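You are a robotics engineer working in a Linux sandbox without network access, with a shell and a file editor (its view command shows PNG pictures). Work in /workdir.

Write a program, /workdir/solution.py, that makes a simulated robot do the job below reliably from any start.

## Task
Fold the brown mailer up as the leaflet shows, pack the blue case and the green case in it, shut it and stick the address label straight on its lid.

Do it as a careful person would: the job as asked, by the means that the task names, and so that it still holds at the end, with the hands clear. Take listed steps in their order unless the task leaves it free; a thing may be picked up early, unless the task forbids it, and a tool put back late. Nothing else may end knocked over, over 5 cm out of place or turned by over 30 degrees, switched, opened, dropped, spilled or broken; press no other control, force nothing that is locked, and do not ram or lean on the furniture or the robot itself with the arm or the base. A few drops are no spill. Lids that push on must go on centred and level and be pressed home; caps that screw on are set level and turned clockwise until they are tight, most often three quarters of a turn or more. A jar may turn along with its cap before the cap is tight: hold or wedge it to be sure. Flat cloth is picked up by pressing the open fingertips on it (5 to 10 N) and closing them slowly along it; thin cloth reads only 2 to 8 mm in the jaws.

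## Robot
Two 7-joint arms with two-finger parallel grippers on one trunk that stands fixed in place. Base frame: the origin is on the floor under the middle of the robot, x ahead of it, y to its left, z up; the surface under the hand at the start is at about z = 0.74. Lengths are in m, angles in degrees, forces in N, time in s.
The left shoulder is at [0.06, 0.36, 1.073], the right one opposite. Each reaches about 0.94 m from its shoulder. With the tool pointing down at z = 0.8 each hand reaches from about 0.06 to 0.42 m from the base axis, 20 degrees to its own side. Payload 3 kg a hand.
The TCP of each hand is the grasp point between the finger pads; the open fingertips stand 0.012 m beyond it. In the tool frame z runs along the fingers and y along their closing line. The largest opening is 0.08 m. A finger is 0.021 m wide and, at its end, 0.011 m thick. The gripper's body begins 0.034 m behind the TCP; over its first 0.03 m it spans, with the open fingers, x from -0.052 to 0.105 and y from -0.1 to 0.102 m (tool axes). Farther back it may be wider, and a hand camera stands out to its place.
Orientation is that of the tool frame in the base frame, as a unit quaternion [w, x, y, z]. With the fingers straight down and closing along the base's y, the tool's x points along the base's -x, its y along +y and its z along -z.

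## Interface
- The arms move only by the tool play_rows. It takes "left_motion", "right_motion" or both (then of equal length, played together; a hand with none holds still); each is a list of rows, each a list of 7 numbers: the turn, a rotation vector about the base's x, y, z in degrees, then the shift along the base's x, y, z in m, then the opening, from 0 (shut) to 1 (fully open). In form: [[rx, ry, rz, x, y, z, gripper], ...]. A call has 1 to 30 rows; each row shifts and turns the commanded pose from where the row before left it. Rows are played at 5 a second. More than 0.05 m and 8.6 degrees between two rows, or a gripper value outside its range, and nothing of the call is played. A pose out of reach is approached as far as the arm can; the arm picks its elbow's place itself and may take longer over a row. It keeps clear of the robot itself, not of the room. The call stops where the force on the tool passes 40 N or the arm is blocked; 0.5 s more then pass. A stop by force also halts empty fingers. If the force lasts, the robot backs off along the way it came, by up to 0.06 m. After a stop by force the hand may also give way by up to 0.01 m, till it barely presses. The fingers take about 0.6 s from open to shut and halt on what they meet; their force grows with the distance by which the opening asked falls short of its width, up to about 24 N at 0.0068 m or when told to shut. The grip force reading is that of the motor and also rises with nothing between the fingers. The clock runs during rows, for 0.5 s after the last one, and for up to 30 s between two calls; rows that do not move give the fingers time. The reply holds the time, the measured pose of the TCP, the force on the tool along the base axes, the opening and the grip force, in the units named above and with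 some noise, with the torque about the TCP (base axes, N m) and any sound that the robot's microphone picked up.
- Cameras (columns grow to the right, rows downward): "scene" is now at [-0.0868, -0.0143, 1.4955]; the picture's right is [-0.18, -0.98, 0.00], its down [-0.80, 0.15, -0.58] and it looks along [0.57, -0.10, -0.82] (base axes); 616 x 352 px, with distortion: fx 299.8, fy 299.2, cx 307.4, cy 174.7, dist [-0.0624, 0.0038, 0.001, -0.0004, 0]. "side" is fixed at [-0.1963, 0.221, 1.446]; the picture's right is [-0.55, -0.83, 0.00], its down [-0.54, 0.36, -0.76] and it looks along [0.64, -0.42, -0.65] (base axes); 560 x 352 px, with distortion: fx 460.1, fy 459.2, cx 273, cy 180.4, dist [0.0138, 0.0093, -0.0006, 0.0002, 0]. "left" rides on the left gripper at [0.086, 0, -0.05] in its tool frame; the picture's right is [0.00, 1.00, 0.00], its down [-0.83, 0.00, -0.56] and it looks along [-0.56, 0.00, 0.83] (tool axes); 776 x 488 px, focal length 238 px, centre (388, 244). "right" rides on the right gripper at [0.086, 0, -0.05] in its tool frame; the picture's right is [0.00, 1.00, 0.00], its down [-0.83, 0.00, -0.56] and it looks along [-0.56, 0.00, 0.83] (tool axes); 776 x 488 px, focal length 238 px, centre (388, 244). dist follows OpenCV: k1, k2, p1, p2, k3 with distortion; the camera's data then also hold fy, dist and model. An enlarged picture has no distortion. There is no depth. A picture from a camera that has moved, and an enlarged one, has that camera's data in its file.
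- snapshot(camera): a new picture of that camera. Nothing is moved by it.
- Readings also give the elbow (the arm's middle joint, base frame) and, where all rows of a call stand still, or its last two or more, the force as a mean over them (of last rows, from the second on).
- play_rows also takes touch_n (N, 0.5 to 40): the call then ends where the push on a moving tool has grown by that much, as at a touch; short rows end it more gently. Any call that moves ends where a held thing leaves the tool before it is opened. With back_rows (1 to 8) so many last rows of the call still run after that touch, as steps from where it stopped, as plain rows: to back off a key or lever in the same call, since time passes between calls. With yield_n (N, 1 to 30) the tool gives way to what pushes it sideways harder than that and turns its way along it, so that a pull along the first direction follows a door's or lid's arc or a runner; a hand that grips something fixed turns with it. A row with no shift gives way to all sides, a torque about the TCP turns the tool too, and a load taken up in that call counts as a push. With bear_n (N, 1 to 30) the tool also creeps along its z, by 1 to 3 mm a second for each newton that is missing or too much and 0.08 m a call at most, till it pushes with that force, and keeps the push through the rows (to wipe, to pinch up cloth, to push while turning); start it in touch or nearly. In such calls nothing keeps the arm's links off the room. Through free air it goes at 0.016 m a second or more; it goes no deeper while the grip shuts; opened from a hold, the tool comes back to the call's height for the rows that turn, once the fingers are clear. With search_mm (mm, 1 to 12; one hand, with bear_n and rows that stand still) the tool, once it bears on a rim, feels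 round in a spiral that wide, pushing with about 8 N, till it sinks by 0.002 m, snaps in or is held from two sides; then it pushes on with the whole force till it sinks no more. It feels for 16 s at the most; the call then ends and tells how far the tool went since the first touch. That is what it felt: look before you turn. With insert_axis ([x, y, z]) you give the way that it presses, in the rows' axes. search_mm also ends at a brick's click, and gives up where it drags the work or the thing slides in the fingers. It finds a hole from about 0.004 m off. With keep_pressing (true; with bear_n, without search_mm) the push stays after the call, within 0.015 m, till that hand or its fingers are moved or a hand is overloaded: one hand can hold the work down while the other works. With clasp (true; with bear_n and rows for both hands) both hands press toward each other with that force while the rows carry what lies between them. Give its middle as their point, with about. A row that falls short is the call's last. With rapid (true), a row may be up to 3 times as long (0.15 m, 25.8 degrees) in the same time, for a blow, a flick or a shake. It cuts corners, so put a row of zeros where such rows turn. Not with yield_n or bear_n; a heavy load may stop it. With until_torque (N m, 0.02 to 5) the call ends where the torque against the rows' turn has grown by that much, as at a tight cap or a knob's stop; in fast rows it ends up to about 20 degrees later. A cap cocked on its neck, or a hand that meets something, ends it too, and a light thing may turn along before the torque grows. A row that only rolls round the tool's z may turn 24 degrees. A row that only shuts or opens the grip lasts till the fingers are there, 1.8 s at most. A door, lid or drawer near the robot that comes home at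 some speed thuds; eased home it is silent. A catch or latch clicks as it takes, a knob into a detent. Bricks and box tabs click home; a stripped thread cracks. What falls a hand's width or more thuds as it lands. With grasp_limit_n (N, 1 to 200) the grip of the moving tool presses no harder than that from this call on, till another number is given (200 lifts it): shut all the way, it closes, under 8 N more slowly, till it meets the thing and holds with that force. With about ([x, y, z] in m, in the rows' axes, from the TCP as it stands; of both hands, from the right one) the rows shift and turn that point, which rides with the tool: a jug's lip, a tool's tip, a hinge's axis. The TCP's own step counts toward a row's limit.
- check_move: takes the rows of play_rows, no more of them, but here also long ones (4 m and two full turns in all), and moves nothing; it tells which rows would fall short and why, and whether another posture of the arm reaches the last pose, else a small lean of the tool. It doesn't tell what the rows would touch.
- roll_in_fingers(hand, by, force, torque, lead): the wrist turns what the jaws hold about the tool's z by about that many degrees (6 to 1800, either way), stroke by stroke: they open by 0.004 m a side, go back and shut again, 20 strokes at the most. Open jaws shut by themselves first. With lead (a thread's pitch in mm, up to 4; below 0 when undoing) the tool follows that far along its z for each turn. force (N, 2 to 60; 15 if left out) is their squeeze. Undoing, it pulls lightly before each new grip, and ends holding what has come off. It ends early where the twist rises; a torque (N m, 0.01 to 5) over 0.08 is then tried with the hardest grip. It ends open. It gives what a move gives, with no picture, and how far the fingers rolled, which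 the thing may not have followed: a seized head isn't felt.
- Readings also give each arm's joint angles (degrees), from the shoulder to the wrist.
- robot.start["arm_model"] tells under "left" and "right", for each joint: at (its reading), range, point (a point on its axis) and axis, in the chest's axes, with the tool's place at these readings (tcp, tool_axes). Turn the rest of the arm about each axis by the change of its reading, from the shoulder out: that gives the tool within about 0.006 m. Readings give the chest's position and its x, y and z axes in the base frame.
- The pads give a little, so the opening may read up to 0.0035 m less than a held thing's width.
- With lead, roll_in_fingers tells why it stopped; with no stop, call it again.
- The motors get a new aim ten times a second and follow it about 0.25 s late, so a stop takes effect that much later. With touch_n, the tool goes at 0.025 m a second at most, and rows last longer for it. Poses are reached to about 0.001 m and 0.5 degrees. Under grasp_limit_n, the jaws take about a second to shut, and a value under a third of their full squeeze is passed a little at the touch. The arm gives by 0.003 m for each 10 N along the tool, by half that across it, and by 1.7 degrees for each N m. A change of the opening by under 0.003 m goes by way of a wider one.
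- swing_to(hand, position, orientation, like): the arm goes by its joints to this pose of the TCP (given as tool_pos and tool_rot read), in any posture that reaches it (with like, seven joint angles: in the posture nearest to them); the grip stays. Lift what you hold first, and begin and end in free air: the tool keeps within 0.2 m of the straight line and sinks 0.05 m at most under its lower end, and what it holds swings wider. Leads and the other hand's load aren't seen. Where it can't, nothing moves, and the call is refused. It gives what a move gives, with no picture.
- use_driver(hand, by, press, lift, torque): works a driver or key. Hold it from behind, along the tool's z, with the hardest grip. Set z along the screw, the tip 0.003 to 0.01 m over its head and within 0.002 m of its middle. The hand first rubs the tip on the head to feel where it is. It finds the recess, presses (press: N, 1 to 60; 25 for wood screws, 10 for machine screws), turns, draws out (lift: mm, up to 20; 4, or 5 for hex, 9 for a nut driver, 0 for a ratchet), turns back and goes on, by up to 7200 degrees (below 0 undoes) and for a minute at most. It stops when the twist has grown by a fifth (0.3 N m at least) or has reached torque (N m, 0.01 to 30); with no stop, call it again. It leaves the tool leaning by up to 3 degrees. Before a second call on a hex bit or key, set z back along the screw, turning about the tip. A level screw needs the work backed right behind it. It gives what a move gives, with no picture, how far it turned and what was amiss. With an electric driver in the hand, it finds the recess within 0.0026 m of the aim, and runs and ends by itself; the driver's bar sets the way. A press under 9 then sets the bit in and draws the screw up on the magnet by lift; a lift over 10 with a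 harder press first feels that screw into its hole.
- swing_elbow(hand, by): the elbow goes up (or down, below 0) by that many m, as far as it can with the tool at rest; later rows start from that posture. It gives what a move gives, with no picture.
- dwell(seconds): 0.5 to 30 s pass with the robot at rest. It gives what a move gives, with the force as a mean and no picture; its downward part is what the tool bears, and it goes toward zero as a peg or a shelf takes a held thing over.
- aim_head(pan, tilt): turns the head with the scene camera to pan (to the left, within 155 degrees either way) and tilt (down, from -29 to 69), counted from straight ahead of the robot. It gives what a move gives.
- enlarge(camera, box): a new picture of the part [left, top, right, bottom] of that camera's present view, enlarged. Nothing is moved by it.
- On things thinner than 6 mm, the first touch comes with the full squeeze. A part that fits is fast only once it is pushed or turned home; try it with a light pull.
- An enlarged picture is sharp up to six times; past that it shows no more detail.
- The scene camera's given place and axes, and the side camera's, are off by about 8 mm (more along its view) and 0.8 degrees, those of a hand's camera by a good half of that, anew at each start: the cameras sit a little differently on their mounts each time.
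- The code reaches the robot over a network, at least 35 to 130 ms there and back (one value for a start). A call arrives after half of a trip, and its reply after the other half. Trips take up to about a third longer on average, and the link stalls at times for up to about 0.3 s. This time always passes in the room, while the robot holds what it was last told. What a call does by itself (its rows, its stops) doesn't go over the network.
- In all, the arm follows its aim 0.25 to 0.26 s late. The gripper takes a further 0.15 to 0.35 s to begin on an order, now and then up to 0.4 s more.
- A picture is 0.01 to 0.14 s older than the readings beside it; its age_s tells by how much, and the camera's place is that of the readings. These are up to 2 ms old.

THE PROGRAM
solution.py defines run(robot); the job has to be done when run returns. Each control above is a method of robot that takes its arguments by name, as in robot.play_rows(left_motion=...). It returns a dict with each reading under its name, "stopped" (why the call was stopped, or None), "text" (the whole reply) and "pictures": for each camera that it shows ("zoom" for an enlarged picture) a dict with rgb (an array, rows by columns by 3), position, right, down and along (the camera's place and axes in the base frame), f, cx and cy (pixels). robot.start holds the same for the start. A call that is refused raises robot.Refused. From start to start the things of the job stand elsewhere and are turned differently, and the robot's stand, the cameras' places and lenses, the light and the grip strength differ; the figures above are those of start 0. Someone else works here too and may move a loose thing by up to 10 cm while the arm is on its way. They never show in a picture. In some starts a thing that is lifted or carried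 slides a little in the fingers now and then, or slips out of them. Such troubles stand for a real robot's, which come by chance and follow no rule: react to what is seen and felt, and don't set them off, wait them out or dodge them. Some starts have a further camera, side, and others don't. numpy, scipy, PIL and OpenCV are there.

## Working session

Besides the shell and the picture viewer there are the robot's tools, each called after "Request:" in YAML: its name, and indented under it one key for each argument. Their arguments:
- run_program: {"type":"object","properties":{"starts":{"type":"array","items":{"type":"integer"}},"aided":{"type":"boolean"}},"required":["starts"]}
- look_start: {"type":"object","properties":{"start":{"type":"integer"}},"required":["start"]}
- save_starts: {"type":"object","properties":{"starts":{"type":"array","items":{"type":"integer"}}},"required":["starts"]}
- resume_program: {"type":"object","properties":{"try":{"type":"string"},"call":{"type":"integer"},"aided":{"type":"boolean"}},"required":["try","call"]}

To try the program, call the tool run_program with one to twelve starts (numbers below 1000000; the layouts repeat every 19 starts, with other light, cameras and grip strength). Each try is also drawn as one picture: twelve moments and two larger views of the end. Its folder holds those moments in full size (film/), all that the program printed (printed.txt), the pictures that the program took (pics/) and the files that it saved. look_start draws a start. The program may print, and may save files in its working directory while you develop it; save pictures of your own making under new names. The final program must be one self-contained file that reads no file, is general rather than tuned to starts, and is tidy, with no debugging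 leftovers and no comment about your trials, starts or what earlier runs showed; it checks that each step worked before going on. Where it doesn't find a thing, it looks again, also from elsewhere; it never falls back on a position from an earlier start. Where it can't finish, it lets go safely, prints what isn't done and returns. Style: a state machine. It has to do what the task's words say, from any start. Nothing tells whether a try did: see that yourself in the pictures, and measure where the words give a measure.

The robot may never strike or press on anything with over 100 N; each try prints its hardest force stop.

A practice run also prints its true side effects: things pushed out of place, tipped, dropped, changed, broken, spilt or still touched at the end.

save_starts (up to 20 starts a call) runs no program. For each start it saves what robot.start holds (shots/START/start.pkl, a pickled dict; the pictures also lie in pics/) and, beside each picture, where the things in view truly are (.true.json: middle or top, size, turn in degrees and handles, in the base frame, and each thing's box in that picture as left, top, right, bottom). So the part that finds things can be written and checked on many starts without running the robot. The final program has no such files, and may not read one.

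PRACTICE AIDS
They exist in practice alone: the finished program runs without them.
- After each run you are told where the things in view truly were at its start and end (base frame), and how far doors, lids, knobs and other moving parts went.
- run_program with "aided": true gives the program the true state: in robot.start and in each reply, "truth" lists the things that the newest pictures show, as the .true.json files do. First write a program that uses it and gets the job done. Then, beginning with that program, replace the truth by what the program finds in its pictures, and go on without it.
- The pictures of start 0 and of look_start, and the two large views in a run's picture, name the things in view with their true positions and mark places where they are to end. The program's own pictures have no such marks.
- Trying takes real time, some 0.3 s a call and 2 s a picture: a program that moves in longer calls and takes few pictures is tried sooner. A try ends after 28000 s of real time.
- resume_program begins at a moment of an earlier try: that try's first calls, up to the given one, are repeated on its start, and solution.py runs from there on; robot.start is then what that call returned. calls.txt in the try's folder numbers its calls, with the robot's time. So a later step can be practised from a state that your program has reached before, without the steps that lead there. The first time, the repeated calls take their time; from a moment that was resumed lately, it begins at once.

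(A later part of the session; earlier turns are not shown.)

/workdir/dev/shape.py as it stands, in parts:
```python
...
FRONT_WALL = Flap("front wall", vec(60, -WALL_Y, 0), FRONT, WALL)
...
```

```bash
cd /workdir
grep -n "=====" runs/059_start16/log.txt | head -30; sed -n '/===== RIGHT_EARS call 248/,/===== RIGHT_EARS call 263/p' runs/059_start16/log.txt | cut -c1-220
```

```text
1:===== SURVEY call 0
7:===== CLEAR call 7
44:===== ARRANGE call 55
72:===== FRONT_FLAP call 92
103:===== TUCK_FLAP call 130
134:===== BACK_WALL call 168
160:===== FRONT_WALL call 201
196:===== RIGHT_EARS call 248
211:===== RIGHT_EARS call 266
260:===== RIGHT_EARS call 330
273:===== RIGHT_FLAP call 346
290:===== RIGHT_WALL call 366
331:===== RIGHT_WALL call 410
373:===== RIGHT_WALL call 455
414:===== RIGHT_WALL call 499
451:===== LEFT_EARS call 537
505:===== LEFT_FLAP call 610
525:===== LEFT_FLAP call 633
545:===== LEFT_FLAP call 656
566:===== LEFT_FLAP call 680
===== RIGHT_EARS call 248
249 t316 rise:445<fly_over:449 R p[  29 -122  248] F[ 0 -1  0] w45.9
250 t319 swing:226<fly_over:450 R p[166   1 252] F[0 0 0] w45.9 q[  6   0   3 143  82  67  41]
251 t321 travel:454<approach:461 R p[167   1  58] F[ 0 -1  0] w45.9
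252 t322 fold_ear:624<fold_ears:1114 R p[ 166 -113   60] F[ 0 -1  0] w45.9
   look 485 28 yaw -89.7 tilt 0 fw=82 bw=70 lid=4 lfe=-8 lbe=-5 rfe=-8 rbe=-6 stale: bw lid tuck rbe rlw
256 t323 fold_ear:626<fold_ears:1114 R p[ 126 -115   42] F[0 1 0] w45.9
257 t327 fold_ear:627<fold_ears:1114 R p[ 85 -63  42] F[18 -3  4] w45.7
258 t330 fold_ear:628<fold_ears:1114 R p[ 79 -48  42] F[ 7 -2  4] w9.1
259 t332 fold_ear:629<fold_ears:1114 R p[102 -39  39] F[0 0 0] w51.5
260 t333 fold_ear:630<fold_ears:1114 R p[164   0  59] F[ 1 -1  0] w46.0
   look 509 37 yaw -80.9 tilt 0 fw=82 bw=70 lid=4 lfe=-8 lbe=-5 rfe=13 rbe=-6 stale: fw bw lid tuck rlw
264 t335 draw_off:476<recover:983 R p[167 -49  57] F[ 1 -1  0] w54.2
265 t337 draw_off:476<recover:983 R p[214 -58  79] F[-1 -1  0] w54.2
266 t338 draw_off:476<recover:983 R p[215 -55 109] F[ 0 -1  0] w54.2
===== RIGHT_EARS call 266
267 t339 let_go:512<make_room:1076 L p[-158    0   64] F[-1  0  0] w64.2
268 t341 rise:445<fly_over:449 R p[214 -57 252] F[0 0 0] w80.0
269 t344 swing:226<fly_over:450 R p[ 359 -137  282] F[0 0 0] w80.0 q[ -8 -28  11 154   6  54 -47]
270 t347 rise:445<fly_over:449 L p[-157   -1  251] F[0 1 0] w0.0
271 t349 swing:226<fly_over:450 L p[-167    4  251] F[0 0 0] w0.0 q[  6 -10  14 142   3  47 -72]
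272 t350 travel:454<approach:461 L p[-168    3  104] F[ 0 -1  1] w0.0
   look 508 38 yaw -81.0 tilt 0 fw=82 bw=70 lid=4 lfe=-8 lbe=-5 rfe=13 rbe=-6 stale: fw tuck rfe rbe row rwt riw rlw
276 t352 drag:880<make_room:1078 L p[-166    6   31] F[ 0 -1  0] w0.0
277 t354 drag:881<make_room:1078 L p[-167    4   18] F[0 0 0] w0.0
278 t356 drag:882<make_room:1078 L p[-166    5   15] F[-1  0  3] w0.0
279 t360 drag:883<make_room:1078 L p[-167  -21   14] F[1 3 7] w0.0
280 t360 drag:885<make_room:1078 L p[-167  -22  101] F[-1  0 -1] w0.0
   look 491 33 yaw -83.0 tilt 0 fw=82 bw=70 lid=4 lfe=-8 lbe=-5 rfe=13 rbe=-6 stale: bw tuck rfe rbe row rwt riw rlw
STALE right front ear
285 t363 rise:445<fly_over:449 L p[-168  -12  252] F[0 0 0] w64.0
286 t366 swing:226<fly_over:450 L p[-143    0  252] F[ 0 -1  0] w64.0 q[  -7  -14   25  149   52   43 -104]
   look 491 33 yaw -83.0 tilt 0 fw=82 bw=69 lid=4 lfe=-8 lbe=-5 rfe=13 rbe=-6 stale: rfe rbe row rwt riw rlw
290 t367 hold:500<steady:1001 L p[-163    0  252] F[0 0 0] w64.0
291 t368 hold:501<steady:1001 L p[-165   -1   68] F[0 0 0] w64.0
   look 491 33 yaw -83.0 tilt 0 fw=82 bw=69 lid=4 lfe=-8 lbe=-5 rfe=13 rbe=-6 stale: lid tuck rfe rbe row rwt riw rlw
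295 t370 hold:503<steady:1001 L p[-145    0   35] F[-1 -1  1] w64.0
296 t371 land:480<hold:505 L p[-143    0   21] F[0 0 1] w64.0
297 t373 bear:434<land:481 L p[-144    0   19] F[-1 -1  4] w64.0
298 t374 bear:434<hold:506 L p[-144    0   18] F[-1 -2 12] w64.0
299 t376 bear:434<hold:507 L p[-144    0   18] F[ 0 -4 22] w64.0
300 t377 rise:445<fly_over:449 R p[ 362 -106  283] F[0 1 0] w45.9
301 t381 swing:226<fly_over:450 R p[167   0 252] F[-1  0  0] w45.9 q[ -4   6  12 135  75  71  42]
302 t383 travel:454<approach:461 R p[167   0  58] F[1 0 0] w45.9
303 t384 fold_ear:624<fold_ears:1114 R p[ 165 -113   60] F[-1  0  0] w45.9
   look 491 33 yaw -82.9 tilt 0 fw=82 bw=69 lid=4 lfe=-8 lbe=-5 rfe=13 rbe=-6 stale: bw lid tuck rbe rlw
307 t385 fold_ear:626<fold_ears:1114 R p[ 122 -113   41] F[ 0  0 -1] w45.9
308 t389 fold_ear:627<fold_ears:1114 R p[ 76 -65  42] F[1 0 0] w45.9
309 t392 fold_ear:628<fold_ears:1114 R p[ 76 -49  41] F[0 1 2] w7.7
310 t394 fold_ear:629<fold_ears:1114 R p[101 -38  41] F[0 0 0] w51.7
311 t396 fold_ear:630<fold_ears:1114 R p[165   1  57] F[0 0 0] w45.2
   look 491 33 yaw -82.9 tilt 0 fw=82 bw=69 lid=4 lfe=-8 lbe=-5 rfe=91 rbe=-6 stale: fw bw lid tuck llw
315 t397 approach:459<fold_ear:623 R p[165   1  57] F[0 0 1] w45.2
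316 t398 fold_ear:624<fold_ears:1114 R p[163 110  58] F[-1 -1  0] w45.2
   look 491 33 yaw -82.9 tilt 0 fw=82 bw=69 lid=4 lfe=-8 lbe=-5 rfe=91 rbe=-6 stale: fw bw lid tuck rfe
320 t399 fold_ear:626<fold_ears:1114 R p[123 110  39] F[0 0 0] w45.2
321 t403 fold_ear:627<fold_ears:1114 R p[88 70 43] F[19  3  4] w44.6
322 t405 fold_ear:628<fold_ears:1114 R p[81 50 42] F[5 3 1] w8.4
323 t407 fold_ear:629<fold_ears:1114 R p[101  40  41] F[0 1 0] w51.8
324 t409 fold_ear:630<fold_ears:1114 R p[166   1  57] F[-1  0  0] w45.5
   look 468 34 yaw -91.8 tilt 0 fw=82 bw=69 lid=4 lfe=-8 lbe=-5 rfe=91 rbe=14 stale: fw bw lid tuck rfe
328 t411 draw_off:476<recover:983 R p[163  51  58] F[0 0 0] w53.7
329 t413 draw_off:476<recover:983 R p[206  55  78] F[-7 -2  2] w53.7
330 t414 draw_off:476<recover:983 R p[210  56 108] F[0 0 0] w53.7
===== RIGHT_EARS call 330
STALE right front ear
332 t416 rise:445<fly_over:449 R p[207  57 253] F[0 0 0] w45.6
333 t418 swing:226<fly_over:450 R p[166   0 252] F[1 0 0] w45.6 q[ -8  -5  18 149  86  66  40]
334 t420 travel:454<approach:461 R p[166   1  56] F[0 0 0] w45.6
335 t421 fold_ear:624<fold_ears:1114 R p[165 111  57] F[1 0 0] w45.6
   look 468 34 yaw -91.6 tilt 0 fw=82 bw=82 lid=4 lfe=-8 lbe=-5 rfe=91 rbe=14 stale: fw bw lid tuck rfe
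339 t422 fold_ear:626<fold_ears:1114 R p[124 112  43] F[0 1 0] w45.6
340 t426 fold_ear:627<fold_ears:1114 R p[77 64 41] F[ 2 -1  0] w45.8
341 t429 fold_ear:628<fold_ears:1114 R p[77 47 42] F[4 0 2] w12.9
342 t431 fold_ear:629<fold_ears:1114 R p[102  39  41] F[0 0 0] w52.5
343 t433 fold_ear:630<fold_ears:1114 R p[167  -1  61] F[ 0  1 -1] w46.3
   look 458 34 yaw -95.5 tilt 0 fw=82 bw=82 lid=4 lfe=-8 lbe=-5 rfe=91 rbe=94 rlw=4 stale: fw bw lid tuck llw
===== RIGHT_FLAP call 346
347 t436 rise:445<fly_over:449 R p[166  21 253] F[1 1 0] w44.2
348 t440 swing:226<fly_over:450 R p[193  -1 253] F[ 1 -1  1] w44.2 q[ 12 -16  15 148  12  44  23]
349 t442 travel:454<raise_flap:523 R p[194  -1  55] F[0 0 0] w44.2
   look 459 34 yaw -95.2 tilt 0 fw=82 bw=82 lid=4 lfe=-8 lbe=-5 rfe=91 rbe=94 rlw=4 stale: fw bw lid tuck rlw
353 t443 raise_flap:525<raise_side:1119 R p[195   1  32] F[-1  0  0] w44.2
354 t445 land:480<raise_flap:526 R p[195   2  17] F[0 0 0] w44.2
355 t447 bear:434<land:481 R p[193   1  15] F[ 0 -1  4] w44.4
356 t448 raise_flap:528<raise_side:1119 R p[193   0  15] F[-1  0  1] w44.7
357 t450 bear:434<raise_flap:531 R p[186   1  15] F[-1  1  0] w44.7
358 t452 bear:434<raise_flap:531 R p[187   2  16] F[4 1 0] w44.7
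359 t453 bear:434<raise_flap:534 R p[186   2  14] F[4 0 4] w44.8
360 t455 bear:434<raise_flap:535 R p[186   2  14] F[3 0 4] w44.8
361 t458 raise_flap:542<raise_side:1119 R p[182   1  42] F[3 1 1] w44.8
362 t461 raise_flap:547<raise_side:1119 R p[131   1  72] F[0 1 1] w44.7
363 t462 raise_flap:548<raise_side:1119 R p[167   2  88] F[0 0 0] w44.2
   look 459 34 yaw -95.2 tilt 0 fw=82 bw=82 lid=4 lfe=-8 lbe=-5 rfe=91 rbe=94 rwt=22 riw=11 rlw=4 stale: fw bw lid tuck llw
===== RIGHT_WALL call 366
367 t466 rise:445<fly_over:449 R p[167  -1 253] F[1 0 0] w0.0
368 t468 swing:226<fly_over:450 R p[221  -6 253] F[ 0  0 -1] w0.0 q[ 24 -19  -1 153  10  43  22]
369 t470 travel:454<roll_side:644 R p[221  -5  89] F[ 0 -1  0] w0.0
   look 459 34 yaw -95.2 tilt 0 fw=82 bw=69 lid=4 lfe=-8 lbe=-5 rfe=91 rbe=94 rwt=22 riw=11 rlw=4 stale: fw lid tuck rfe rbe
373 t471 roll_side:646<roll_side:1126 R p[222  -5  36] F[-1  0  0] w0.0
374 t474 roll_side:647<roll_side:1126 R p[179  -5  48] F[2 0 0] w0.0
375 t477 roll_side:648<roll_side:1126 R p[121  -5  76] F[ 0  0 -1] w73.3
376 t479 roll_side:649<roll_side:1126 R p[76 -5 61] F[1 1 1] w49.7
377 t482 roll_side:650<roll_side:1126 R p[65 -6 36] F[-1  0  2] w43.9
378 t484 latch_side:659<roll_side:651 R p[81 -5 37] F[0 0 3] w8.7
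379 t485 latch_side:661<roll_side:651 R p[79 -6 32] F[-1 -1  0] w14.0
380 t487 bear:434<latch_side:662 R p[80 -4 29] F[-3 -2  6] w14.1
381 t489 bear:434<latch_side:663 R p[81 -5 26] F[ 0 -3 14] w14.0
382 t491 latch_side:664<roll_side:651 R p[80 -5 27] F[ 0 -2 16] w11.5
383 t493 latch_side:665<roll_side:651 R p[80 -4 28] F[ 1 -1  4] w13.7
384 t495 bear:434<latch_side:666 R p[78 -3 25] F[ 2 -3 22] w13.7
385 t496 latch_side:661<roll_side:651 R p[79 -4 31] F[0 0 0] w13.7
386 t497 bear:434<latch_side:662 R p[81 -4 28] F[ 1 -2  5] w13.7
387 t499 bear:434<latch_side:663 R p[78 -3 25] F[ 2 -4 21] w13.8
388 t501 latch_side:664<roll_side:651 R p[80 -3 27] F[ 3  2 20] w11.4
389 t503 latch_side:665<roll_side:651 R p[80 -1 28] F[ 1 -1  5] w14.6
390 t505 bear:434<latch_side:666 R p[79 -3 25] F[ 3 -4 22] w14.6
391 t506 latch_side:661<roll_side:651 R p[80 -3 30] F[-2  1  0] w14.7
392 t508 bear:434<latch_side:662 R p[81 -3 28] F[-2 -1  5] w14.5
393 t509 bear:434<latch_side:663 R p[79 -2 26] F[ 3 -4 25] w14.4
394 t511 latch_side:664<roll_side:651 R p[78 -1 26] F[ 1  2 21] w12.9
395 t513 latch_side:665<roll_side:651 R p[81 -1 28] F[1 0 5] w14.0
396 t515 bear:434<latch_side:666 R p[79 -1 26] F[ 4 -5 24] w14.1
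397 t516 latch_side:661<roll_side:651 R p[79 -2 30] F[ 0 -1  0] w14.0
398 t518 bear:434<latch_side:662 R p[79 -2 27] F[ 1 -1  6] w14.0
399 t519 bear:434<latch_side:663 R p[79 -1 25] F[ 4 -3 23] w14.5
400 t521 latch_side:664<roll_side:651 R p[78  0 26] F[ 4  0 22] w13.6
401 t523 latch_side:665<roll_side:651 R p[79 -1 26] F[1 0 5] w14.4
402 t525 bear:434<latch_side:666 R p[78  0 26] F[ 6 -8 23] w14.8
403 t527 latch_side:669<roll_side:651 R p[76  0 32] F[-1  0  0] w36.2
404 t529 latch_side:670<roll_side:651 R p[61  0 87] F[ 0  1 -1] w70.5
   look 460 34 yaw -95.0 tilt 9 fw=82 bw=69 lid=4 lfe=-8 lbe=-5 low=6 lwt=2 rfe=86 rbe=90 row=68 rwt=44 riw=64 rlw=4 stale: fw bw lid tuck llw
408 t531 draw_off:476<recover:983 R p[61 -1 87] F[ 1  1 -1] w78.9
409 t533 draw_off:476<recover:983 R p[ 62  -1 140] F[1 0 1] w78.8
410 t534 draw_off:476<recover:983 R p[ 62  -3 169] F[0 0 0] w78.8
===== RIGHT_WALL call 410
411 t536 rise:445<fly_over:449 R p[ 63  -1 256] F[0 0 0] w0.0
412 t539 swing:226<fly_over:450 R p[221  -5 252] F[1 1 0] w0.0 q[ 24 -18  -1 152  10  43  21]
413 t541 travel:454<roll_side:644 R p[219  -5  92] F[0 0 0] w0.0
   look 460 33 yaw -95.0 tilt 0 fw=82 bw=69 lid=4 lfe=-8 lbe=-5 rfe=86 rbe=90 row=51 rwt=43 riw=63 rlw=4 stale: fw bw lid tuck rbe
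417 t542 roll_side:646<roll_side:1126 R p[219  -4  35] F[0 0 0] w0.0
418 t545 roll_side:647<roll_side:1126 R p[181  -6  49] F[1 0 0] w0.0
419 t548 roll_side:648<roll_side:1126 R p[120  -4  78] F[0 0 0] w74.5
420 t550 roll_side:649<roll_side:1126 R p[78 -5 62] F[ 8 -2  7] w57.3
421 t552 roll_side:650<roll_side:1126 R p[58 -5 46] F[-10  -6  22] w54.7
422 t554 latch_side:659<roll_side:651 R p[68 -5 47] F[-25  -3  18] w54.7
423 t555 latch_side:661<roll_side:651 R p[68 -5 46] F[-20  -3  26] w54.8
424 t557 bear:434<latch_side:662 R p[68 -5 47] F[-23  -1   7] w54.8
425 t558 bear:434<latch_side:663 R p[68 -5 47] F[-20  -2  14] w54.8
426 t559 latch_side:664<roll_side:651 R p[69 -4 47] F[-21  -3  14] w54.8
427 t561 latch_side:665<roll_side:651 R p[68 -5 47] F[-1 -1  0] w54.7
428 t563 bear:434<latch_side:666 R p[63 -5 43] F[-6 -6 22] w53.7
429 t564 latch_side:661<roll_side:651 R p[63 -5 42] F[-6 -7 30] w53.2
430 t566 bear:434<latch_side:662 R p[65 -5 41] F[-9 -1  6] w53.3
431 t568 bear:434<latch_side:663 R p[65 -5 41] F[-6 -2 14] w53.3
432 t569 latch_side:664<roll_side:651 R p[64 -5 42] F[-7 -5 17] w52.9
433 t570 latch_side:665<roll_side:651 R p[64 -5 43] F[-1  0  0] w52.5
434 t572 bear:434<latch_side:666 R p[63 -4 39] F[ 1 -4 21] w51.8
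435 t573 latch_side:661<roll_side:651 R p[63 -4 38] F[ 2 -5 21] w51.7
436 t575 bear:434<latch_side:662 R p[64 -4 39] F[ 1 -1  7] w51.3
437 t577 bear:434<latch_side:663 R p[64 -4 35] F[ 4 -4 21] w49.9
438 t579 latch_side:664<roll_side:651 R p[69 -4 31] F[17 -4 18] w28.3
439 t582 latch_side:665<roll_side:651 R p[75 -5 33] F[-3 -1  0] w14.4
440 t584 bear:434<latch_side:666 R p[75 -3 27] F[ 5 -7 23] w15.5
441 t585 latch_side:661<roll_side:651 L p[-146    2   17] F[-5 -1 23] w63.7 q[  -7   29   29  139   82   13 -146] R p[77 -3 29] F[1 1 1] w14.2 q[ 53  28 -11 134  17  19  32] right joints allow a turn about the tool's z o
442 t586 latch_side:661<roll_side:651 R p[80 -6 31] F[-1  0  0] w14.2
443 t587 bear:434<latch_side:662 R p[79 -6 29] F[-1 -2  5] w14.2
444 t589 bear:434<latch_side:663 R p[78 -5 26] F[ 1 -5 23] w14.1
445 t591 latch_side:664<roll_side:651 R p[78 -5 25] F[ 1  2 21] w11.0
446 t593 latch_side:665<roll_side:651 R p[79 -4 29] F[0 0 3] w14.1
447 t595 bear:434<latch_side:666 R p[77 -4 25] F[ 2 -3 23] w14.1
448 t596 latch_side:669<roll_side:651 R p[73 -4 33] F[-1  0  0] w35.9
449 t598 latch_side:670<roll_side:651 R p[62 -4 89] F[ 0 -1  0] w70.1
   look 462 35 yaw -94.0 tilt 8 fw=82 bw=69 lid=4 lfe=-8 lbe=-5 low=6 lwt=2 rfe=85 rbe=89 row=67 rwt=34 riw=79 rlw=4 stale: fw bw lid tuck llw
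453 t600 draw_off:476<recover:983 R p[63 -6 90] F[0 1 0] w78.1
454 t602 draw_off:476<recover:983 R p[ 63  -7 141] F[ 0  0 -1] w78.1
455 t603 draw_off:476<recover:983 R p[ 64  -7 169] F[0 0 0] w78.1
===== RIGHT_WALL call 455
456 t605 rise:445<fly_over:449 R p[ 63 -10 254] F[0 1 0] w0.0
457 t608 swing:226<fly_over:450 R p[221  -5 254] F[ 1 -1  0] w0.0 q[ 25 -17  -2 151  10  43  20]
458 t610 travel:454<roll_side:644 R p[219  -7  93] F[0 1 0] w0.0
   look 462 34 yaw -94.2 tilt 0 fw=82 bw=69 lid=4 lfe=-8 lbe=-5 rfe=85 rbe=89 row=51 rwt=34 riw=79 rlw=4 stale: fw bw lid tuck rbe
462 t612 roll_side:646<roll_side:1126 R p[219  -6  37] F[0 0 0] w0.0
463 t614 roll_side:647<roll_side:1126 R p[180  -6  49] F[ 0 -1  0] w0.0
464 t617 roll_side:648<roll_side:1126 R p[121  -5  78] F[ 1 -1  0] w74.4
465 t619 roll_side:649<roll_side:1126 R p[75 -6 61] F[1 0 0] w50.6
466 t622 roll_side:650<roll_side:1126 R p[65 -6 34] F[ 1  0 -1] w42.2
467 t624 latch_side:659<roll_side:651 R p[80 -6 35] F[-2  1  0] w8.6
468 t626 latch_side:661<roll_side:651 R p[81 -7 32] F[-1  0  0] w14.6
469 t627 bear:434<latch_side:662 R p[80 -6 29] F[-1 -1  4] w14.5
470 t629 bear:434<latch_side:663 R p[79 -7 27] F[-1 -3 14] w14.5
471 t630 latch_side:664<roll_side:651 R p[80 -5 27] F[-1  0 12] w10.3
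472 t633 latch_side:665<roll_side:651 R p[80 -5 30] F[0 0 1] w14.2
473 t635 bear:434<latch_side:666 R p[78 -4 25] F[ 1 -3 22] w14.1
474 t636 latch_side:661<roll_side:651 R p[81 -4 30] F[-1 -1  0] w14.3
475 t637 bear:434<latch_side:662 R p[79 -5 29] F[-1 -1  5] w14.2
476 t639 bear:434<latch_side:663 R p[79 -5 26] F[ 0 -3 22] w13.9
477 t640 latch_side:664<roll_side:651 R p[80 -4 28] F[ 1  4 14] w11.9
< truncated lines 219-221 >
...ll_side:651 R p[79 -4 30] F[0 0 0] w13.7
481 t648 bear:434<latch_side:662 R p[81 -5 30] F[-1  0  5] w13.7
482 t649 bear:434<latch_side:663 R p[78 -4 25] F[ 3 -9 23] w13.7
483 t651 latch_side:664<roll_side:651 R p[79 -3 26] F[  6 -10  27] w12.3
484 t653 latch_side:665<roll_side:651 R p[79 -3 29] F[1 0 3] w14.0
485 t655 bear:434<latch_side:666 R p[78 -3 26] F[ 2 -3 23] w13.9
486 t656 latch_side:661<roll_side:651 R p[80 -4 29] F[0 0 2] w14.0
487 t658 bear:434<latch_side:662 R p[79 -3 29] F[-2  0  6] w14.0
488 t659 bear:434<latch_side:663 R p[79 -3 26] F[ 2 -3 25] w14.1
489 t661 latch_side:664<roll_side:651 R p[79 -1 25] F[ 4  0 26] w12.1
490 t663 latch_side:665<roll_side:651 R p[81 -2 29] F[0 0 3] w14.6
491 t665 bear:434<latch_side:666 R p[79 -3 25] F[ 2 -4 24] w14.5
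492 t667 latch_side:669<roll_side:651 R p[75 -1 33] F[-1  0  0] w36.5
493 t669 latch_side:670<roll_side:651 R p[61  0 89] F[ 1  1 -1] w70.1
   look 463 35 yaw -94.0 tilt 9 fw=82 bw=69 lid=4 lfe=-7 lbe=-5 low=6 lwt=2 rfe=85 rbe=89 row=68 rwt=35 riw=79 rlw=4 stale: fw bw lid tuck llw
497 t670 draw_off:476<recover:983 R p[63 -2 89] F[1 0 0] w78.5
498 t672 draw_off:476<recover:983 R p[ 63  -3 140] F[-1  0  1] w77.8
499 t674 draw_off:476<recover:983 R p[ 63  -2 170] F[0 1 0] w77.8
===== RIGHT_WALL call 499
500 t676 rise:445<fly_over:449 R p[ 65  -2 253] F[0 0 0] w0.4
501 t678 swing:226<fly_over:450 R p[219  -6 251] F[0 0 0] w0.4 q[ 25 -17  -2 151   9  43  20]
502 t680 travel:454<roll_side:644 R p[223  -5  90] F[ 0 -1  0] w0.4
   look 463 34 yaw -93.9 tilt 0 fw=82 bw=69 lid=4 lfe=-7 lbe=-5 rfe=85 rbe=89 row=52 rwt=35 riw=79 rlw=4 stale: fw bw lid tuck rbe
506 t681 roll_side:646<roll_side:1126 R p[221  -8  35] F[0 0 0] w0.4
507 t684 roll_side:647<roll_side:1126 R p[180  -4  49] F[0 0 0] w0.4
508 t687 roll_side:648<roll_side:1126 R p[120  -6  76] F[1 0 0] w73.9
509 t689 roll_side:649<roll_side:1126 R p[76 -6 61] F[0 0 0] w50.2
510 t692 roll_side:650<roll_side:1126 R p[65 -7 38] F[0 0 1] w43.9
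511 t694 latch_side:659<roll_side:651 R p[81 -6 35] F[1 0 0] w8.4
512 t696 latch_side:661<roll_side:651 R p[81 -7 32] F[0 0 1] w14.7
513 t697 bear:434<latch_side:662 R p[80 -7 28] F[-1 -1  5] w14.6
514 t699 bear:434<latch_side:663 R p[80 -7 26] F[ 1 -4 13] w14.6
515 t700 latch_side:664<roll_side:651 R p[80 -6 26] F[ 2 -5 16] w10.8
516 t703 latch_side:665<roll_side:651 R p[81 -6 30] F[-1  0  0] w14.1
517 t705 bear:434<latch_side:666 R p[78 -5 26] F[ 1 -8 22] w14.1
518 t706 latch_side:661<roll_side:651 R p[80 -6 29] F[ 0 -1  1] w14.5
519 t708 bear:434<latch_side:662 R p[80 -6 27] F[0 0 4] w14.2
520 t709 bear:434<latch_side:663 R p[79 -6 26] F[ 0 -1 19] w14.1
521 t711 latch_side:664<roll_side:651 R p[81 -5 25] F[ 2  5 15] w11.2
522 t714 latch_side:665<roll_side:651 R p[80 -7 29] F[-1  1  4] w13.6
523 t716 bear:434<latch_side:666 R p[79 -7 26] F[ 0 -2 23] w13.5
524 t717 latch_side:661<roll_side:651 R p[81 -5 31] F[-1  0  0] w13.6
525 t718 bear:434<latch_side:662 R p[80 -7 28] F[-1  1  5] w13.6
526 t720 bear:434<latch_side:663 R p[79 -6 26] F[ 1 -9 23] w13.5
527 t721 latch_side:664<roll_side:651 R p[80 -6 26] F[ 4 -8 23] w10.9
528 t724 latch_side:665<roll_side:651 R p[80 -5 29] F[0 1 0] w13.9
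529 t726 bear:434<latch_side:666 R p[79 -6 26] F[ 0 -4 22] w13.8
530 t727 latch_side:661<roll_side:651 R p[80 -4 29] F[-1  0  1] w13.9
531 t728 bear:434<latch_side:662 R p[80 -5 27] F[-1 -1  5] w13.9
532 t730 bear:434<latch_side:663 R p[79 -4 25] F[ 0 -3 23] w13.8
533 t732 latch_side:664<roll_side:651 R p[80 -2 26] F[ 1  3 21] w11.7
534 t734 latch_side:665<roll_side:651 R p[81 -3 27] F[0 2 3] w13.8
535 t736 bear:434<latch_side:666 R p[79 -1 25] F[ 2 -6 22] w13.8 heard: click
536 t737 latch_side:669<roll_side:651 R p[76 -1 32] F[1 0 0] w35.8
537 t739 latch_side:670<roll_side:651 R p[62 -2 89] F[ 0 -1  0] w69.6
===== LEFT_EARS call 537
538 t740 let_go:512<make_room:1076 L p[-163   -4   63] F[0 0 0] w64.1
539 t742 rise:445<fly_over:449 R p[ 62  -1 247] F[0 1 0] w79.8
540 t745 swing:226<fly_over:450 R p[376  -7 281] F[0 1 0] w79.8 q[ -7 -28  10 154   6  54 -47]
541 t748 rise:445<fly_over:449 L p[-162   -5  246] F[ 0 -1  0] w0.0
542 t750 swing:226<fly_over:450 L p[-181   -4  253] F[1 0 1] w0.0 q[  6 -14  14 146   4  47 -73]
543 t752 travel:454<approach:461 L p[-179   -5  105] F[0 0 0] w0.0
   look 463 34 yaw -93.9 tilt 0 fw=73 bw=69 lid=4 lfe=-7 lbe=-5 rfe=85 rbe=89 row=52 rwt=35 riw=79 rlw=4 stale: bw tuck rfe rbe row rwt riw rlw
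547 t753 drag:880<make_room:1078 L p[-182   -5   32] F[1 0 1] w0.0
548 t755 drag:881<make_room:1078 L p[-182   -5   18] F[ 0 -1  0] w0.0
549 t757 drag:882<make_room:1078 L p[-181   -5   15] F[-1 -1  2] w0.0
550 t763 drag:883<make_room:1078 L p[-102   24   15] F[-2 -1  6] w0.0
551 t766 drag:883<make_room:1078 L p[-67  35  16] F[-2 -1  7] w0.0
552 t767 drag:885<make_room:1078 L p[-70  33 102] F[0 0 0] w0.0
   look 496 -76 yaw -93.3 tilt 0 fw=73 bw=68 lid=4 lfe=-7 lbe=-5 rfe=85 rbe=89 row=52 rwt=87 riw=79 rlw=4 stale: rfe rbe row riw rlw
556 t768 approach:459<drag:876 L p[-163   -2  103] F[1 0 0] w0.0
   look 496 -76 yaw -93.3 tilt 0 fw=73 bw=68 lid=4 lfe=-7 lbe=-5 rfe=85 rbe=89 row=52 rwt=87 riw=79 rlw=4 stale: rfe rbe row riw rlw
560 t770 drag:880<make_room:1078 L p[-162    3   29] F[1 0 0] w0.0
561 t772 drag:881<make_room:1078 L p[-163    2   18] F[-1  0 -1] w0.0
562 t773 drag:882<make_room:1078 L p[-163    1   16] F[-1 -2  6] w0.0
563 t777 drag:883<make_room:1078 L p[-192  -11   15] F[3 0 8] w0.0
564 t778 drag:885<make_room:1078 L p[-198  -14  102] F[ 0  0 -1] w0.0
   look 488 -47 yaw -93.3 tilt 0 fw=73 bw=68 lid=4 lfe=-7 lbe=-5 rfe=85 rbe=89 row=52 rwt=87 riw=79 rlw=4 stale: rfe rbe row rwt riw rlw
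568 t780 rise:445<fly_over:449 R p[296 -40 282] F[0 0 1] w45.8
569 t784 swing:226<fly_over:450 R p[ 79  -7 252] F[ 0 -1  0] w45.8 q[  3  -6  11 151 101  60  34]
   look 488 -47 yaw -93.3 tilt 0 fw=73 bw=68 lid=4 lfe=-7 lbe=-5 rfe=85 rbe=89 row=52 rwt=87 riw=79 rlw=4 stale: rfe rbe row rwt riw
573 t785 hold:500<steady:1003 R p[115 -13 251] F[ 0 -1  0] w45.8
574 t787 hold:501<steady:1003 R p[117 -12 102] F[-1  1  0] w45.8
   look 488 -47 yaw -93.3 tilt 0 fw=73 bw=68 lid=4 lfe=-7 lbe=-5 rfe=89 rbe=89 row=89 rwt=87 riw=92 rlw=4 stale: fw bw lid tuck lbe
578 t788 hold:503<steady:1003 R p[79 -8 90] F[1 0 0] w45.8
579 t790 land:480<hold:505 R p[ 80 -10  77] F[0 0 0] w45.8
580 t791 bear:434<land:481 R p[80 -7 74] F[ 0 -1  4] w46.2
581 t793 bear:434<hold:506 R p[80 -7 74] F[ 1 -3 13] w46.2
582 t794 bear:434<hold:507 R p[79 -9 73] F[ 1 -4 22] w46.3
583 t796 rise:445<fly_over:449 L p[-166   -2  251] F[ 0 -1  0] w46.6
584 t801 swing:226<fly_over:450 L p[-165    0  253] F[0 0 1] w46.6 q[  5   2   6 140  81  67  42]
585 t802 travel:454<approach:461 L p[-165    1   61] F[0 0 0] w46.6
586 t804 fold_ear:624<fold_ears:1114 L p[-165 -111   60] F[ 0 -1  0] w46.6
   look 488 -44 yaw -92.0 tilt 0 fw=72 bw=68 lid=4 lfe=-7 lbe=-5 rfe=90 rbe=90 row=90 rwt=93 riw=88 rlw=3 stale: lid tuck lbe low llw
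590 t806 fold_ear:626<fold_ears:1114 L p[-121 -112   41] F[0 1 0] w46.6
591 t810 fold_ear:627<fold_ears:1114 L p[-78 -66  40] F[-1  1  0] w46.4
592 t813 fold_ear:628<fold_ears:1114 L p[-77 -50  41] F[-3 -6  0] w10.9
593 t815 fold_ear:629<fold_ears:1114 L p[-103  -40   42] F[-1  0  0] w51.8
594 t816 fold_ear:630<fold_ears:1114 L p[-165   -1   59] F[-1  0  0] w45.9
   look 492 -45 yaw -92.8 tilt 0 fw=72 bw=68 lid=4 lfe=94 lbe=-5 rfe=89 rbe=90 row=90 rwt=94 riw=86 rlw=4 stale: fw bw lid tuck llw
598 t818 approach:459<fold_ear:623 L p[-166    0   60] F[0 0 0] w45.9
599 t819 fold_ear:624<fold_ears:1114 L p[-168  113   60] F[0 0 1] w45.9
   look 491 -45 yaw -93.0 tilt 0 fw=72 bw=68 lid=4 lfe=94 lbe=-5 rfe=89 rbe=89 row=90 rwt=94 riw=86 rlw=4 stale: tuck lfe low lwt liw
603 t820 fold_ear:626<fold_ears:1114 L p[-124  112   42] F[-1  0  1] w45.9
604 t824 fold_ear:627<fold_ears:1114 L p[-81  66  40] F[-9  0  0] w45.9
605 t826 fold_ear:628<fold_ears:1114 L p[-81  51  42] F[-10   3   1] w10.7
606 t828 fold_ear:629<fold_ears:1114 L p[-101   38   41] F[0 1 1] w51.6
607 t830 fold_ear:630<fold_ears:1114 L p[-166    1   58] F[0 0 0] w45.9
   look 487 -44 yaw -90.0 tilt 0 fw=72 bw=68 lid=4 lfe=94 lbe=94 rfe=91 rbe=91 row=91 rwt=94 riw=86 stale: fw bw lid tuck llw
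===== LEFT_FLAP call 610
611 t833 rise:445<fly_over:449 L p[-163   13  252] F[0 0 0] w43.7
612 t836 swing:226<fly_over:450 L p[-194   -1  251] F[ 0 -1  0] w43.7 q[  9  -7  16 140   9  46  18]
613 t838 travel:454<raise_flap:523 L p[-192    1   54] F[2 0 0] w43.7
   look 487 -44 yaw -90.0 tilt 0 fw=71 bw=71 lid=4 lfe=94 lbe=94 rfe=91 rbe=91 row=91 rwt=94 riw=86 stale: lid tuck lfe lbe llw
617 t839 raise_flap:525<raise_side:1119 L p[-191   -3   31] F[1 0 0] w43.7
618 t841 land:480<raise_flap:526 L p[-194   -1   18] F[0 0 0] w43.7
619 t843 bear:434<land:481 L p[-193    1   16] F[ 0 -1  4] w43.3
620 t844 raise_flap:528<raise_side:1119 L p[-193    1   16] F[0 0 0] w43.6
621 t846 bear:434<raise_flap:531 L p[-186    0   15] F[ 0  1 -1] w43.6
622 t848 bear:434<raise_flap:531 L p[-186   -1   15] F[-2  1  0] w43.9
623 t849 bear:434<raise_flap:534 L p[-185    0   14] F[-2 -2  5] w43.7
624 t851 bear:434<raise_flap:535 L p[-185    0   14] F[-5 -2  5] w44.3
625 t854 raise_flap:542<raise_side:1119 L p[-181   -1   42] F[0 0 1] w43.6
626 t857 raise_flap:547<raise_side:1119 L p[-131    0   72] F[1 0 0] w43.6
627 t858 raise_flap:548<raise_side:1119 L p[-167   -2   88] F[ 0  0 -1] w43.6
   look 487 -45 yaw -90.0 tilt 0 fw=71 bw=71 lid=4 lfe=94 lbe=94 llw=7 rfe=91 rbe=91 row=91 rwt=94 riw=86 stale: bw lid tuck lfe lbe
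631 t860 draw_off:476<recover:983 L p[-168    0   88] F[ 0 -1 -2] w51.5
632 t862 draw_off:476<recover:983 L p[-171    0  138] F[ 1  0 -1] w51.5
633 t863 draw_off:476<recover:983 L p[-171    1  169] F[0 0 0] w51.5
===== LEFT_FLAP call 633
634 t865 rise:445<fly_over:449 L p[-170    1  252] F[1 1 0] w43.6
635 t867 swing:226<fly_over:450 L p[-193    1  252] F[ 1 -1  0] w43.6 q[ 12  -7  13 140   9  45  19]
636 t869 travel:454<raise_flap:523 L p[-195   -1   56] F[ 0  0 -1] w43.6
   look 487 -45 yaw -90.0 tilt 0 fw=71 bw=71 lid=4 lfe=94 lbe=94 llw=7 rfe=91 rbe=91 row=91 rwt=94 riw=86 stale: lid tuck lfe lbe llw
640 t870 raise_flap:525<raise_side:1119 L p[-194   -1   33] F[0 1 0] w43.6
641 t872 land:480<raise_flap:526 L p[-194   -1   17] F[0 0 0] w43.6
642 t873 bear:434<land:481 L p[-193    0   15] F[0 0 5] w43.6
643 t874 raise_flap:528<raise_side:1119 L p[-193    0   15] F[0 0 0] w43.6
644 t876 bear:434<raise_flap:531 L p[-186   -1   15] F[-5 -1  0] w44.4
645 t878 bear:434<raise_flap:531 L p[-186   -1   15] F[-5  0  0] w44.4
646 t880 bear:434<raise_flap:534 L p[-186   -1   15] F[-3  0  5] w43.9
647 t881 bear:434<raise_flap:535 L p[-186   -1   15] F[-5 -1  5] w44.2
648 t884 raise_flap:542<raise_side:1119 L p[-181   -2   42] F[0 0 1] w43.6
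649 t888 raise_flap:547<raise_side:1119 L p[-129    1   72] F[1 0 0] w43.6
650 t889 raise_flap:548<raise_side:1119 L p[-167   -1   87] F[0 0 0] w43.6
   look 487 -45 yaw -90.0 tilt 0 fw=71 bw=71 lid=4 lfe=94 lbe=94 llw=7 rfe=91 rbe=91 row=91 rwt=94 riw=86 rlw=2 stale: bw lid tuck lfe lbe
654 t890 draw_off:476<recover:983 L p[-167   -2   87] F[0 1 0] w51.4
655 t892 draw_off:476<recover:983 L p[-171   -2  138] F[0 0 0] w51.4
656 t894 draw_off:476<recover:983 L p[-172   -1  167] F[0 0 0] w51.4
===== LEFT_FLAP call 656
657 t896 rise:445<fly_over:449 L p[-174   -1  255] F[ 0 -1  1] w43.9
658 t897 swing:226<fly_over:450 L p[-193    0  252] F[1 0 0] w43.9 q[ 14  -7  11 140   8  46  19]
659 t899 travel:454<raise_flap:523 L p[-194   -1   55] F[ 1 -1  0] w43.9
   look 487 -45 yaw -90.0 tilt 0 fw=71 bw=71 lid=4 lfe=94 lbe=94 llw=7 rfe=91 rbe=91 row=91 rwt=94 riw=86 rlw=2 stale: lid tuck lfe lbe llw
663 t900 raise_flap:525<raise_side:1119 L p[-191    0   33] F[-1  0  1] w43.9
664 t902 land:480<raise_flap:526 L p[-194    1   19] F[0 1 0] w43.9
665 t904 bear:434<land:481 L p[-194    1   15] F[ 0 -2  4] w43.9
666 t904 raise_flap:528<raise_side:1119 L p[-194    1   15] F[0 0 0] w43.9
667 t906 bear:434<raise_flap:531 L p[-190    0   14] F[-2  0  3] w44.1
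668 t908 bear:434<raise_flap:531 L p[-186    1   15] F[-2  1  1] w43.7
669 t910 bear:434<raise_flap:531 L p[-186    0   15] F[-3 -2  2] w44.0
670 t912 bear:434<raise_flap:534 L p[-186    0   15] F[-3 -2  2] w44.0
671 t913 bear:434<raise_flap:535 L p[-186    0   15] F[-4 -1  3] w44.0
672 t917 raise_flap:542<raise_side:1119 L p[-181    1   42] F[-3 -1  1] w44.2
673 t920 raise_flap:547<raise_side:1119 L p[-132    0   73] F[0 0 1] w43.5
674 t921 raise_flap:548<raise_side:1119 L p[-166    1   88] F[ 0 -1  0] w43.5
   look 487 -45 yaw -90.0 tilt 0 fw=71 bw=71 lid=4 lfe=94 lbe=94 llw=7 rfe=92 rbe=92 row=91 rwt=94 riw=85 rlw=2 stale: bw lid tuck lfe lbe
678 t922 draw_off:476<recover:983 L p[-166    1   88] F[0 0 0] w51.6
679 t924 draw_off:476<recover:983 L p[-171    0  140] F[0 0 1] w51.6
680 t926 draw_off:476<recover:983 L p[-172   -1  169] F[ 0 -1  0] w51.6
===== LEFT_FLAP call 680
681 t928 rise:445<fly_over:449 L p[-171    1  253] F[-1  0  1] w43.6
682 t929 swing:226<fly_over:450 L p[-194   -2  251] F[ 0 -1  0] w43.6 q[ 13  -7  12 140   9  45  19]
683 t931 travel:454<raise_flap:523 L p[-193    2   56] F[0 0 0] w43.6
   look 487 -45 yaw -90.0 tilt 0 fw=71 bw=71 lid=4 lfe=94 lbe=94 llw=7 rfe=91 rbe=91 row=91 rwt=94 riw=86 rlw=2 stale: lid tuck lfe lbe llw
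687 t932 raise_flap:525<raise_side:1119 L p[-195    0   32] F[0 0 0] w43.6
688 t934 land:480<raise_flap:526 L p[-192    0   17] F[0 0 0] w43.6
689 t936 bear:434<land:481 L p[-193    2   15] F[-1  1  4] w43.6
690 t936 raise_flap:528<raise_side:1119 L p[-193    1   15] F[1 1 1] w43.5
691 t938 bear:434<raise_flap:531 L p[-190    0   15] F[-1  1  4] w43.7
692 t940 bear:434<raise_flap:531 L p[-188    0   15] F[-2 -1  3] w44.0
693 t942 bear:434<raise_flap:531 L p[-185   -1   15] F[-3  1  3] w44.0
694 t944 bear:434<raise_flap:531 L p[-186    0   15] F[-3  1  3] w44.0
695 t946 bear:434<raise_flap:534 L p[-186    0   15] F[-3  1  3] w44.2
696 t947 bear:434<raise_flap:535 L p[-186    0   15] F[-3  0  3] w43.9
697 t951 raise_flap:542<raise_side:1119 L p[-177    0   44] F[0 1 0] w43.9
698 t954 raise_flap:547<raise_side:1119 L p[-127    0   73] F[0 1 0] w43.9
699 t955 raise_flap:548<raise_side:1119 L p[-164    0   89] F[0 0 0] w43.9
   look 487 -46 yaw -90.0 tilt 0 fw=71 bw=71 lid=4 lfe=94 lbe=94 llw=7 rfe=91 rbe=91 row=91 rwt=94 riw=85 rlw=2 stale: bw lid tuck lfe lbe
703 t957 draw_off:476<recover:983 L p[-164    0   89] F[0 1 0] w51.4
704 t958 draw_off:476<recover:983 L p[-167    0  138] F[1 1 0] w51.4
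705 t960 draw_off:476<recover:983 L p[-168    0  168] F[ 0  0 -1] w51.4
706 t962 rise:445<fly_over:449 L p[-169    1  252] F[0 0 0] w79.6
707 t964 swing:226<fly_over:450 L p[-386  -57  282] F[ 1 -1  0] w79.6 q[ -7 -28  10 154   6  54 -47]
708 t965 let_go:512<rest:465 R p[116 -21  99] F[ 0 -1  0] w45.7
709 t967 rise:445<fly_over:449 R p[116 -20 248] F[-1  0 -1] w80.0
710 t971 swing:226<fly_over:450 R p[293 -58 283] F[ 1  0 -1] w80.0 q[ -8 -28  11 154   6  54 -47]
```

```bash
cd /workdir; sed -n '/===== RIGHT_EARS call 263/,/===== RIGHT_FLAP/p' runs/059_start16/log.txt | cut -c1-200 | tail -75
```

```text
(no output)
```

```bash
cd /workdir; for s in 8 6; do echo start $s; awk '/===== TUCK_FLAP/{n++} n==1' runs/059_start$s/log.txt | grep -A14 "raise_flap:525" | head -14 | cut -c1-110| sed 's/<[a-z_]*:[0-9]*//'; done;  awk '/===== TUCK_FLAP/{n++} n==3' runs/059_start8/log.txt | grep -A14 "raise_flap:525" | head -12 | cut -c1-110| sed 's/<[a-z_]*:[0-9]*//'; ls dev/old; grep -n -B1 -A3 "HOLDS\|\"lid\"" dev/old/fold*.py | head -30
```

```text
start 8
139 t164 raise_flap:525 R p[  8 219  33] F[0 0 0] w59.8
140 t166 land:480 R p[  7 220  19] F[0 0 1] w59.8
141 t168 bear:434 R p[  7 220  14] F[ 0 -2  4] w60.0
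142 t169 raise_flap:528 R p[  7 220  14] F[-1  0  0] w59.9
143 t171 bear:434 R p[  8 212  15] F[ 0  3 -1] w60.4
144 t173 bear:434 R p[  8 212  15] F[2 3 0] w60.4
145 t175 bear:434 R p[  7 213  15] F[2 0 5] w59.9
146 t176 bear:434 R p[ 10 212  15] F[1 6 1] w61.0
147 t180 raise_flap:542 R p[  9 210  36] F[4 9 1] w60.8
148 t183 raise_flap:547 R p[  8 168  58] F[-1  0  0] w59.8
149 t184 raise_flap:548 R p[  6 197  77] F[ 1  0 -1] w59.8
   look 466 -99 yaw -89.1 tilt 0 fw=36 stale: rfe rbe row rwt riw
153 t186 draw_off:476 R p[  1 203  77] F[0 0 0] w68.1
154 t188 draw_off:476 R p[  2 206 127] F[1 0 0] w68.1
start 6
151 t180 raise_flap:525 R p[  9 219  32] F[-1  1  0] w59.5
152 t182 land:480 R p[  7 218  18] F[0 0 0] w59.5
153 t184 bear:434 R p[  8 219  14] F[ 1 -4  5] w58.9
154 t185 raise_flap:528 R p[  7 219  15] F[1 0 1] w59.3
155 t187 bear:434 R p[  6 216  14] F[0 1 2] w59.9
156 t189 bear:434 R p[  8 213  15] F[0 2 1] w60.0
157 t191 bear:434 R p[  8 213  15] F[0 4 0] w60.4
158 t192 bear:434 R p[  8 213  14] F[2 0 3] w59.7
159 t194 bear:434 R p[  8 212  14] F[1 7 2] w60.6
160 t197 raise_flap:542 R p[ 12 210  36] F[2 8 0] w61.0
161 t201 raise_flap:547 R p[  7 166  58] F[-2  4  2] w60.6
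162 t202 raise_flap:548 R p[  7 196  77] F[-1  0 -1] w60.0
   look 558 -83 yaw -98.1 tilt 0 fw=38 tuck=38 stale: rfe rbe row rwt riw
===== BACK_WALL call 165
186 t233 raise_flap:525 R p[  8 222  33] F[-1  0  0] w60.2
187 t235 land:480 R p[  7 222  18] F[ 0  1 -1] w60.2
188 t237 bear:434 R p[  9 221  14] F[ 0 -1  3] w59.9
189 t238 raise_flap:528 R p[  9 221  14] F[ 0 -2  2] w59.9
190 t240 bear:434 R p[  8 217  15] F[1 1 1] w60.2
191 t242 bear:434 R p[  8 214  15] F[0 2 2] w60.2
192 t244 bear:434 R p[  8 214  15] F[0 5 1] w60.3
193 t246 bear:434 R p[  8 214  15] F[2 2 4] w60.1
194 t247 bear:434 R p[  8 214  13] F[0 6 2] w60.9
195 t251 raise_flap:542 R p[ 11 212  37] F[3 7 0] w60.9
196 t254 raise_flap:547 R p[  8 166  59] F[0 0 0] w60.1
197 t255 raise_flap:548 R p[ 10 198  76] F[1 1 0] w60.1
core.py
dbg.py
e1.py
e10.py
e11.py
e12.py
e13.py
e14.py
e15.py
e16.py
e17.py
e18.py
e19.py
e2.py
e20.py
e21.py
e22.py
e23.py
e24.py
e25.py
e26.py
e27.py
e28.py
e29.py
e3.py
e30.py
e31.py
e4.py
e5.py
e6.py
e7.py
e8.py
e9.py
fold.py
fold_old.py
fold_v2.py
fold_v3.py
kin.py
kin_v1.py
pipe.py
t.py
t1.py
t10.py
t11.py
t12.py
t13.py
t14.py
t2.py
t3.py
t4.py
t5.py
t6.py
t7.py
t8.py
t9.py
```

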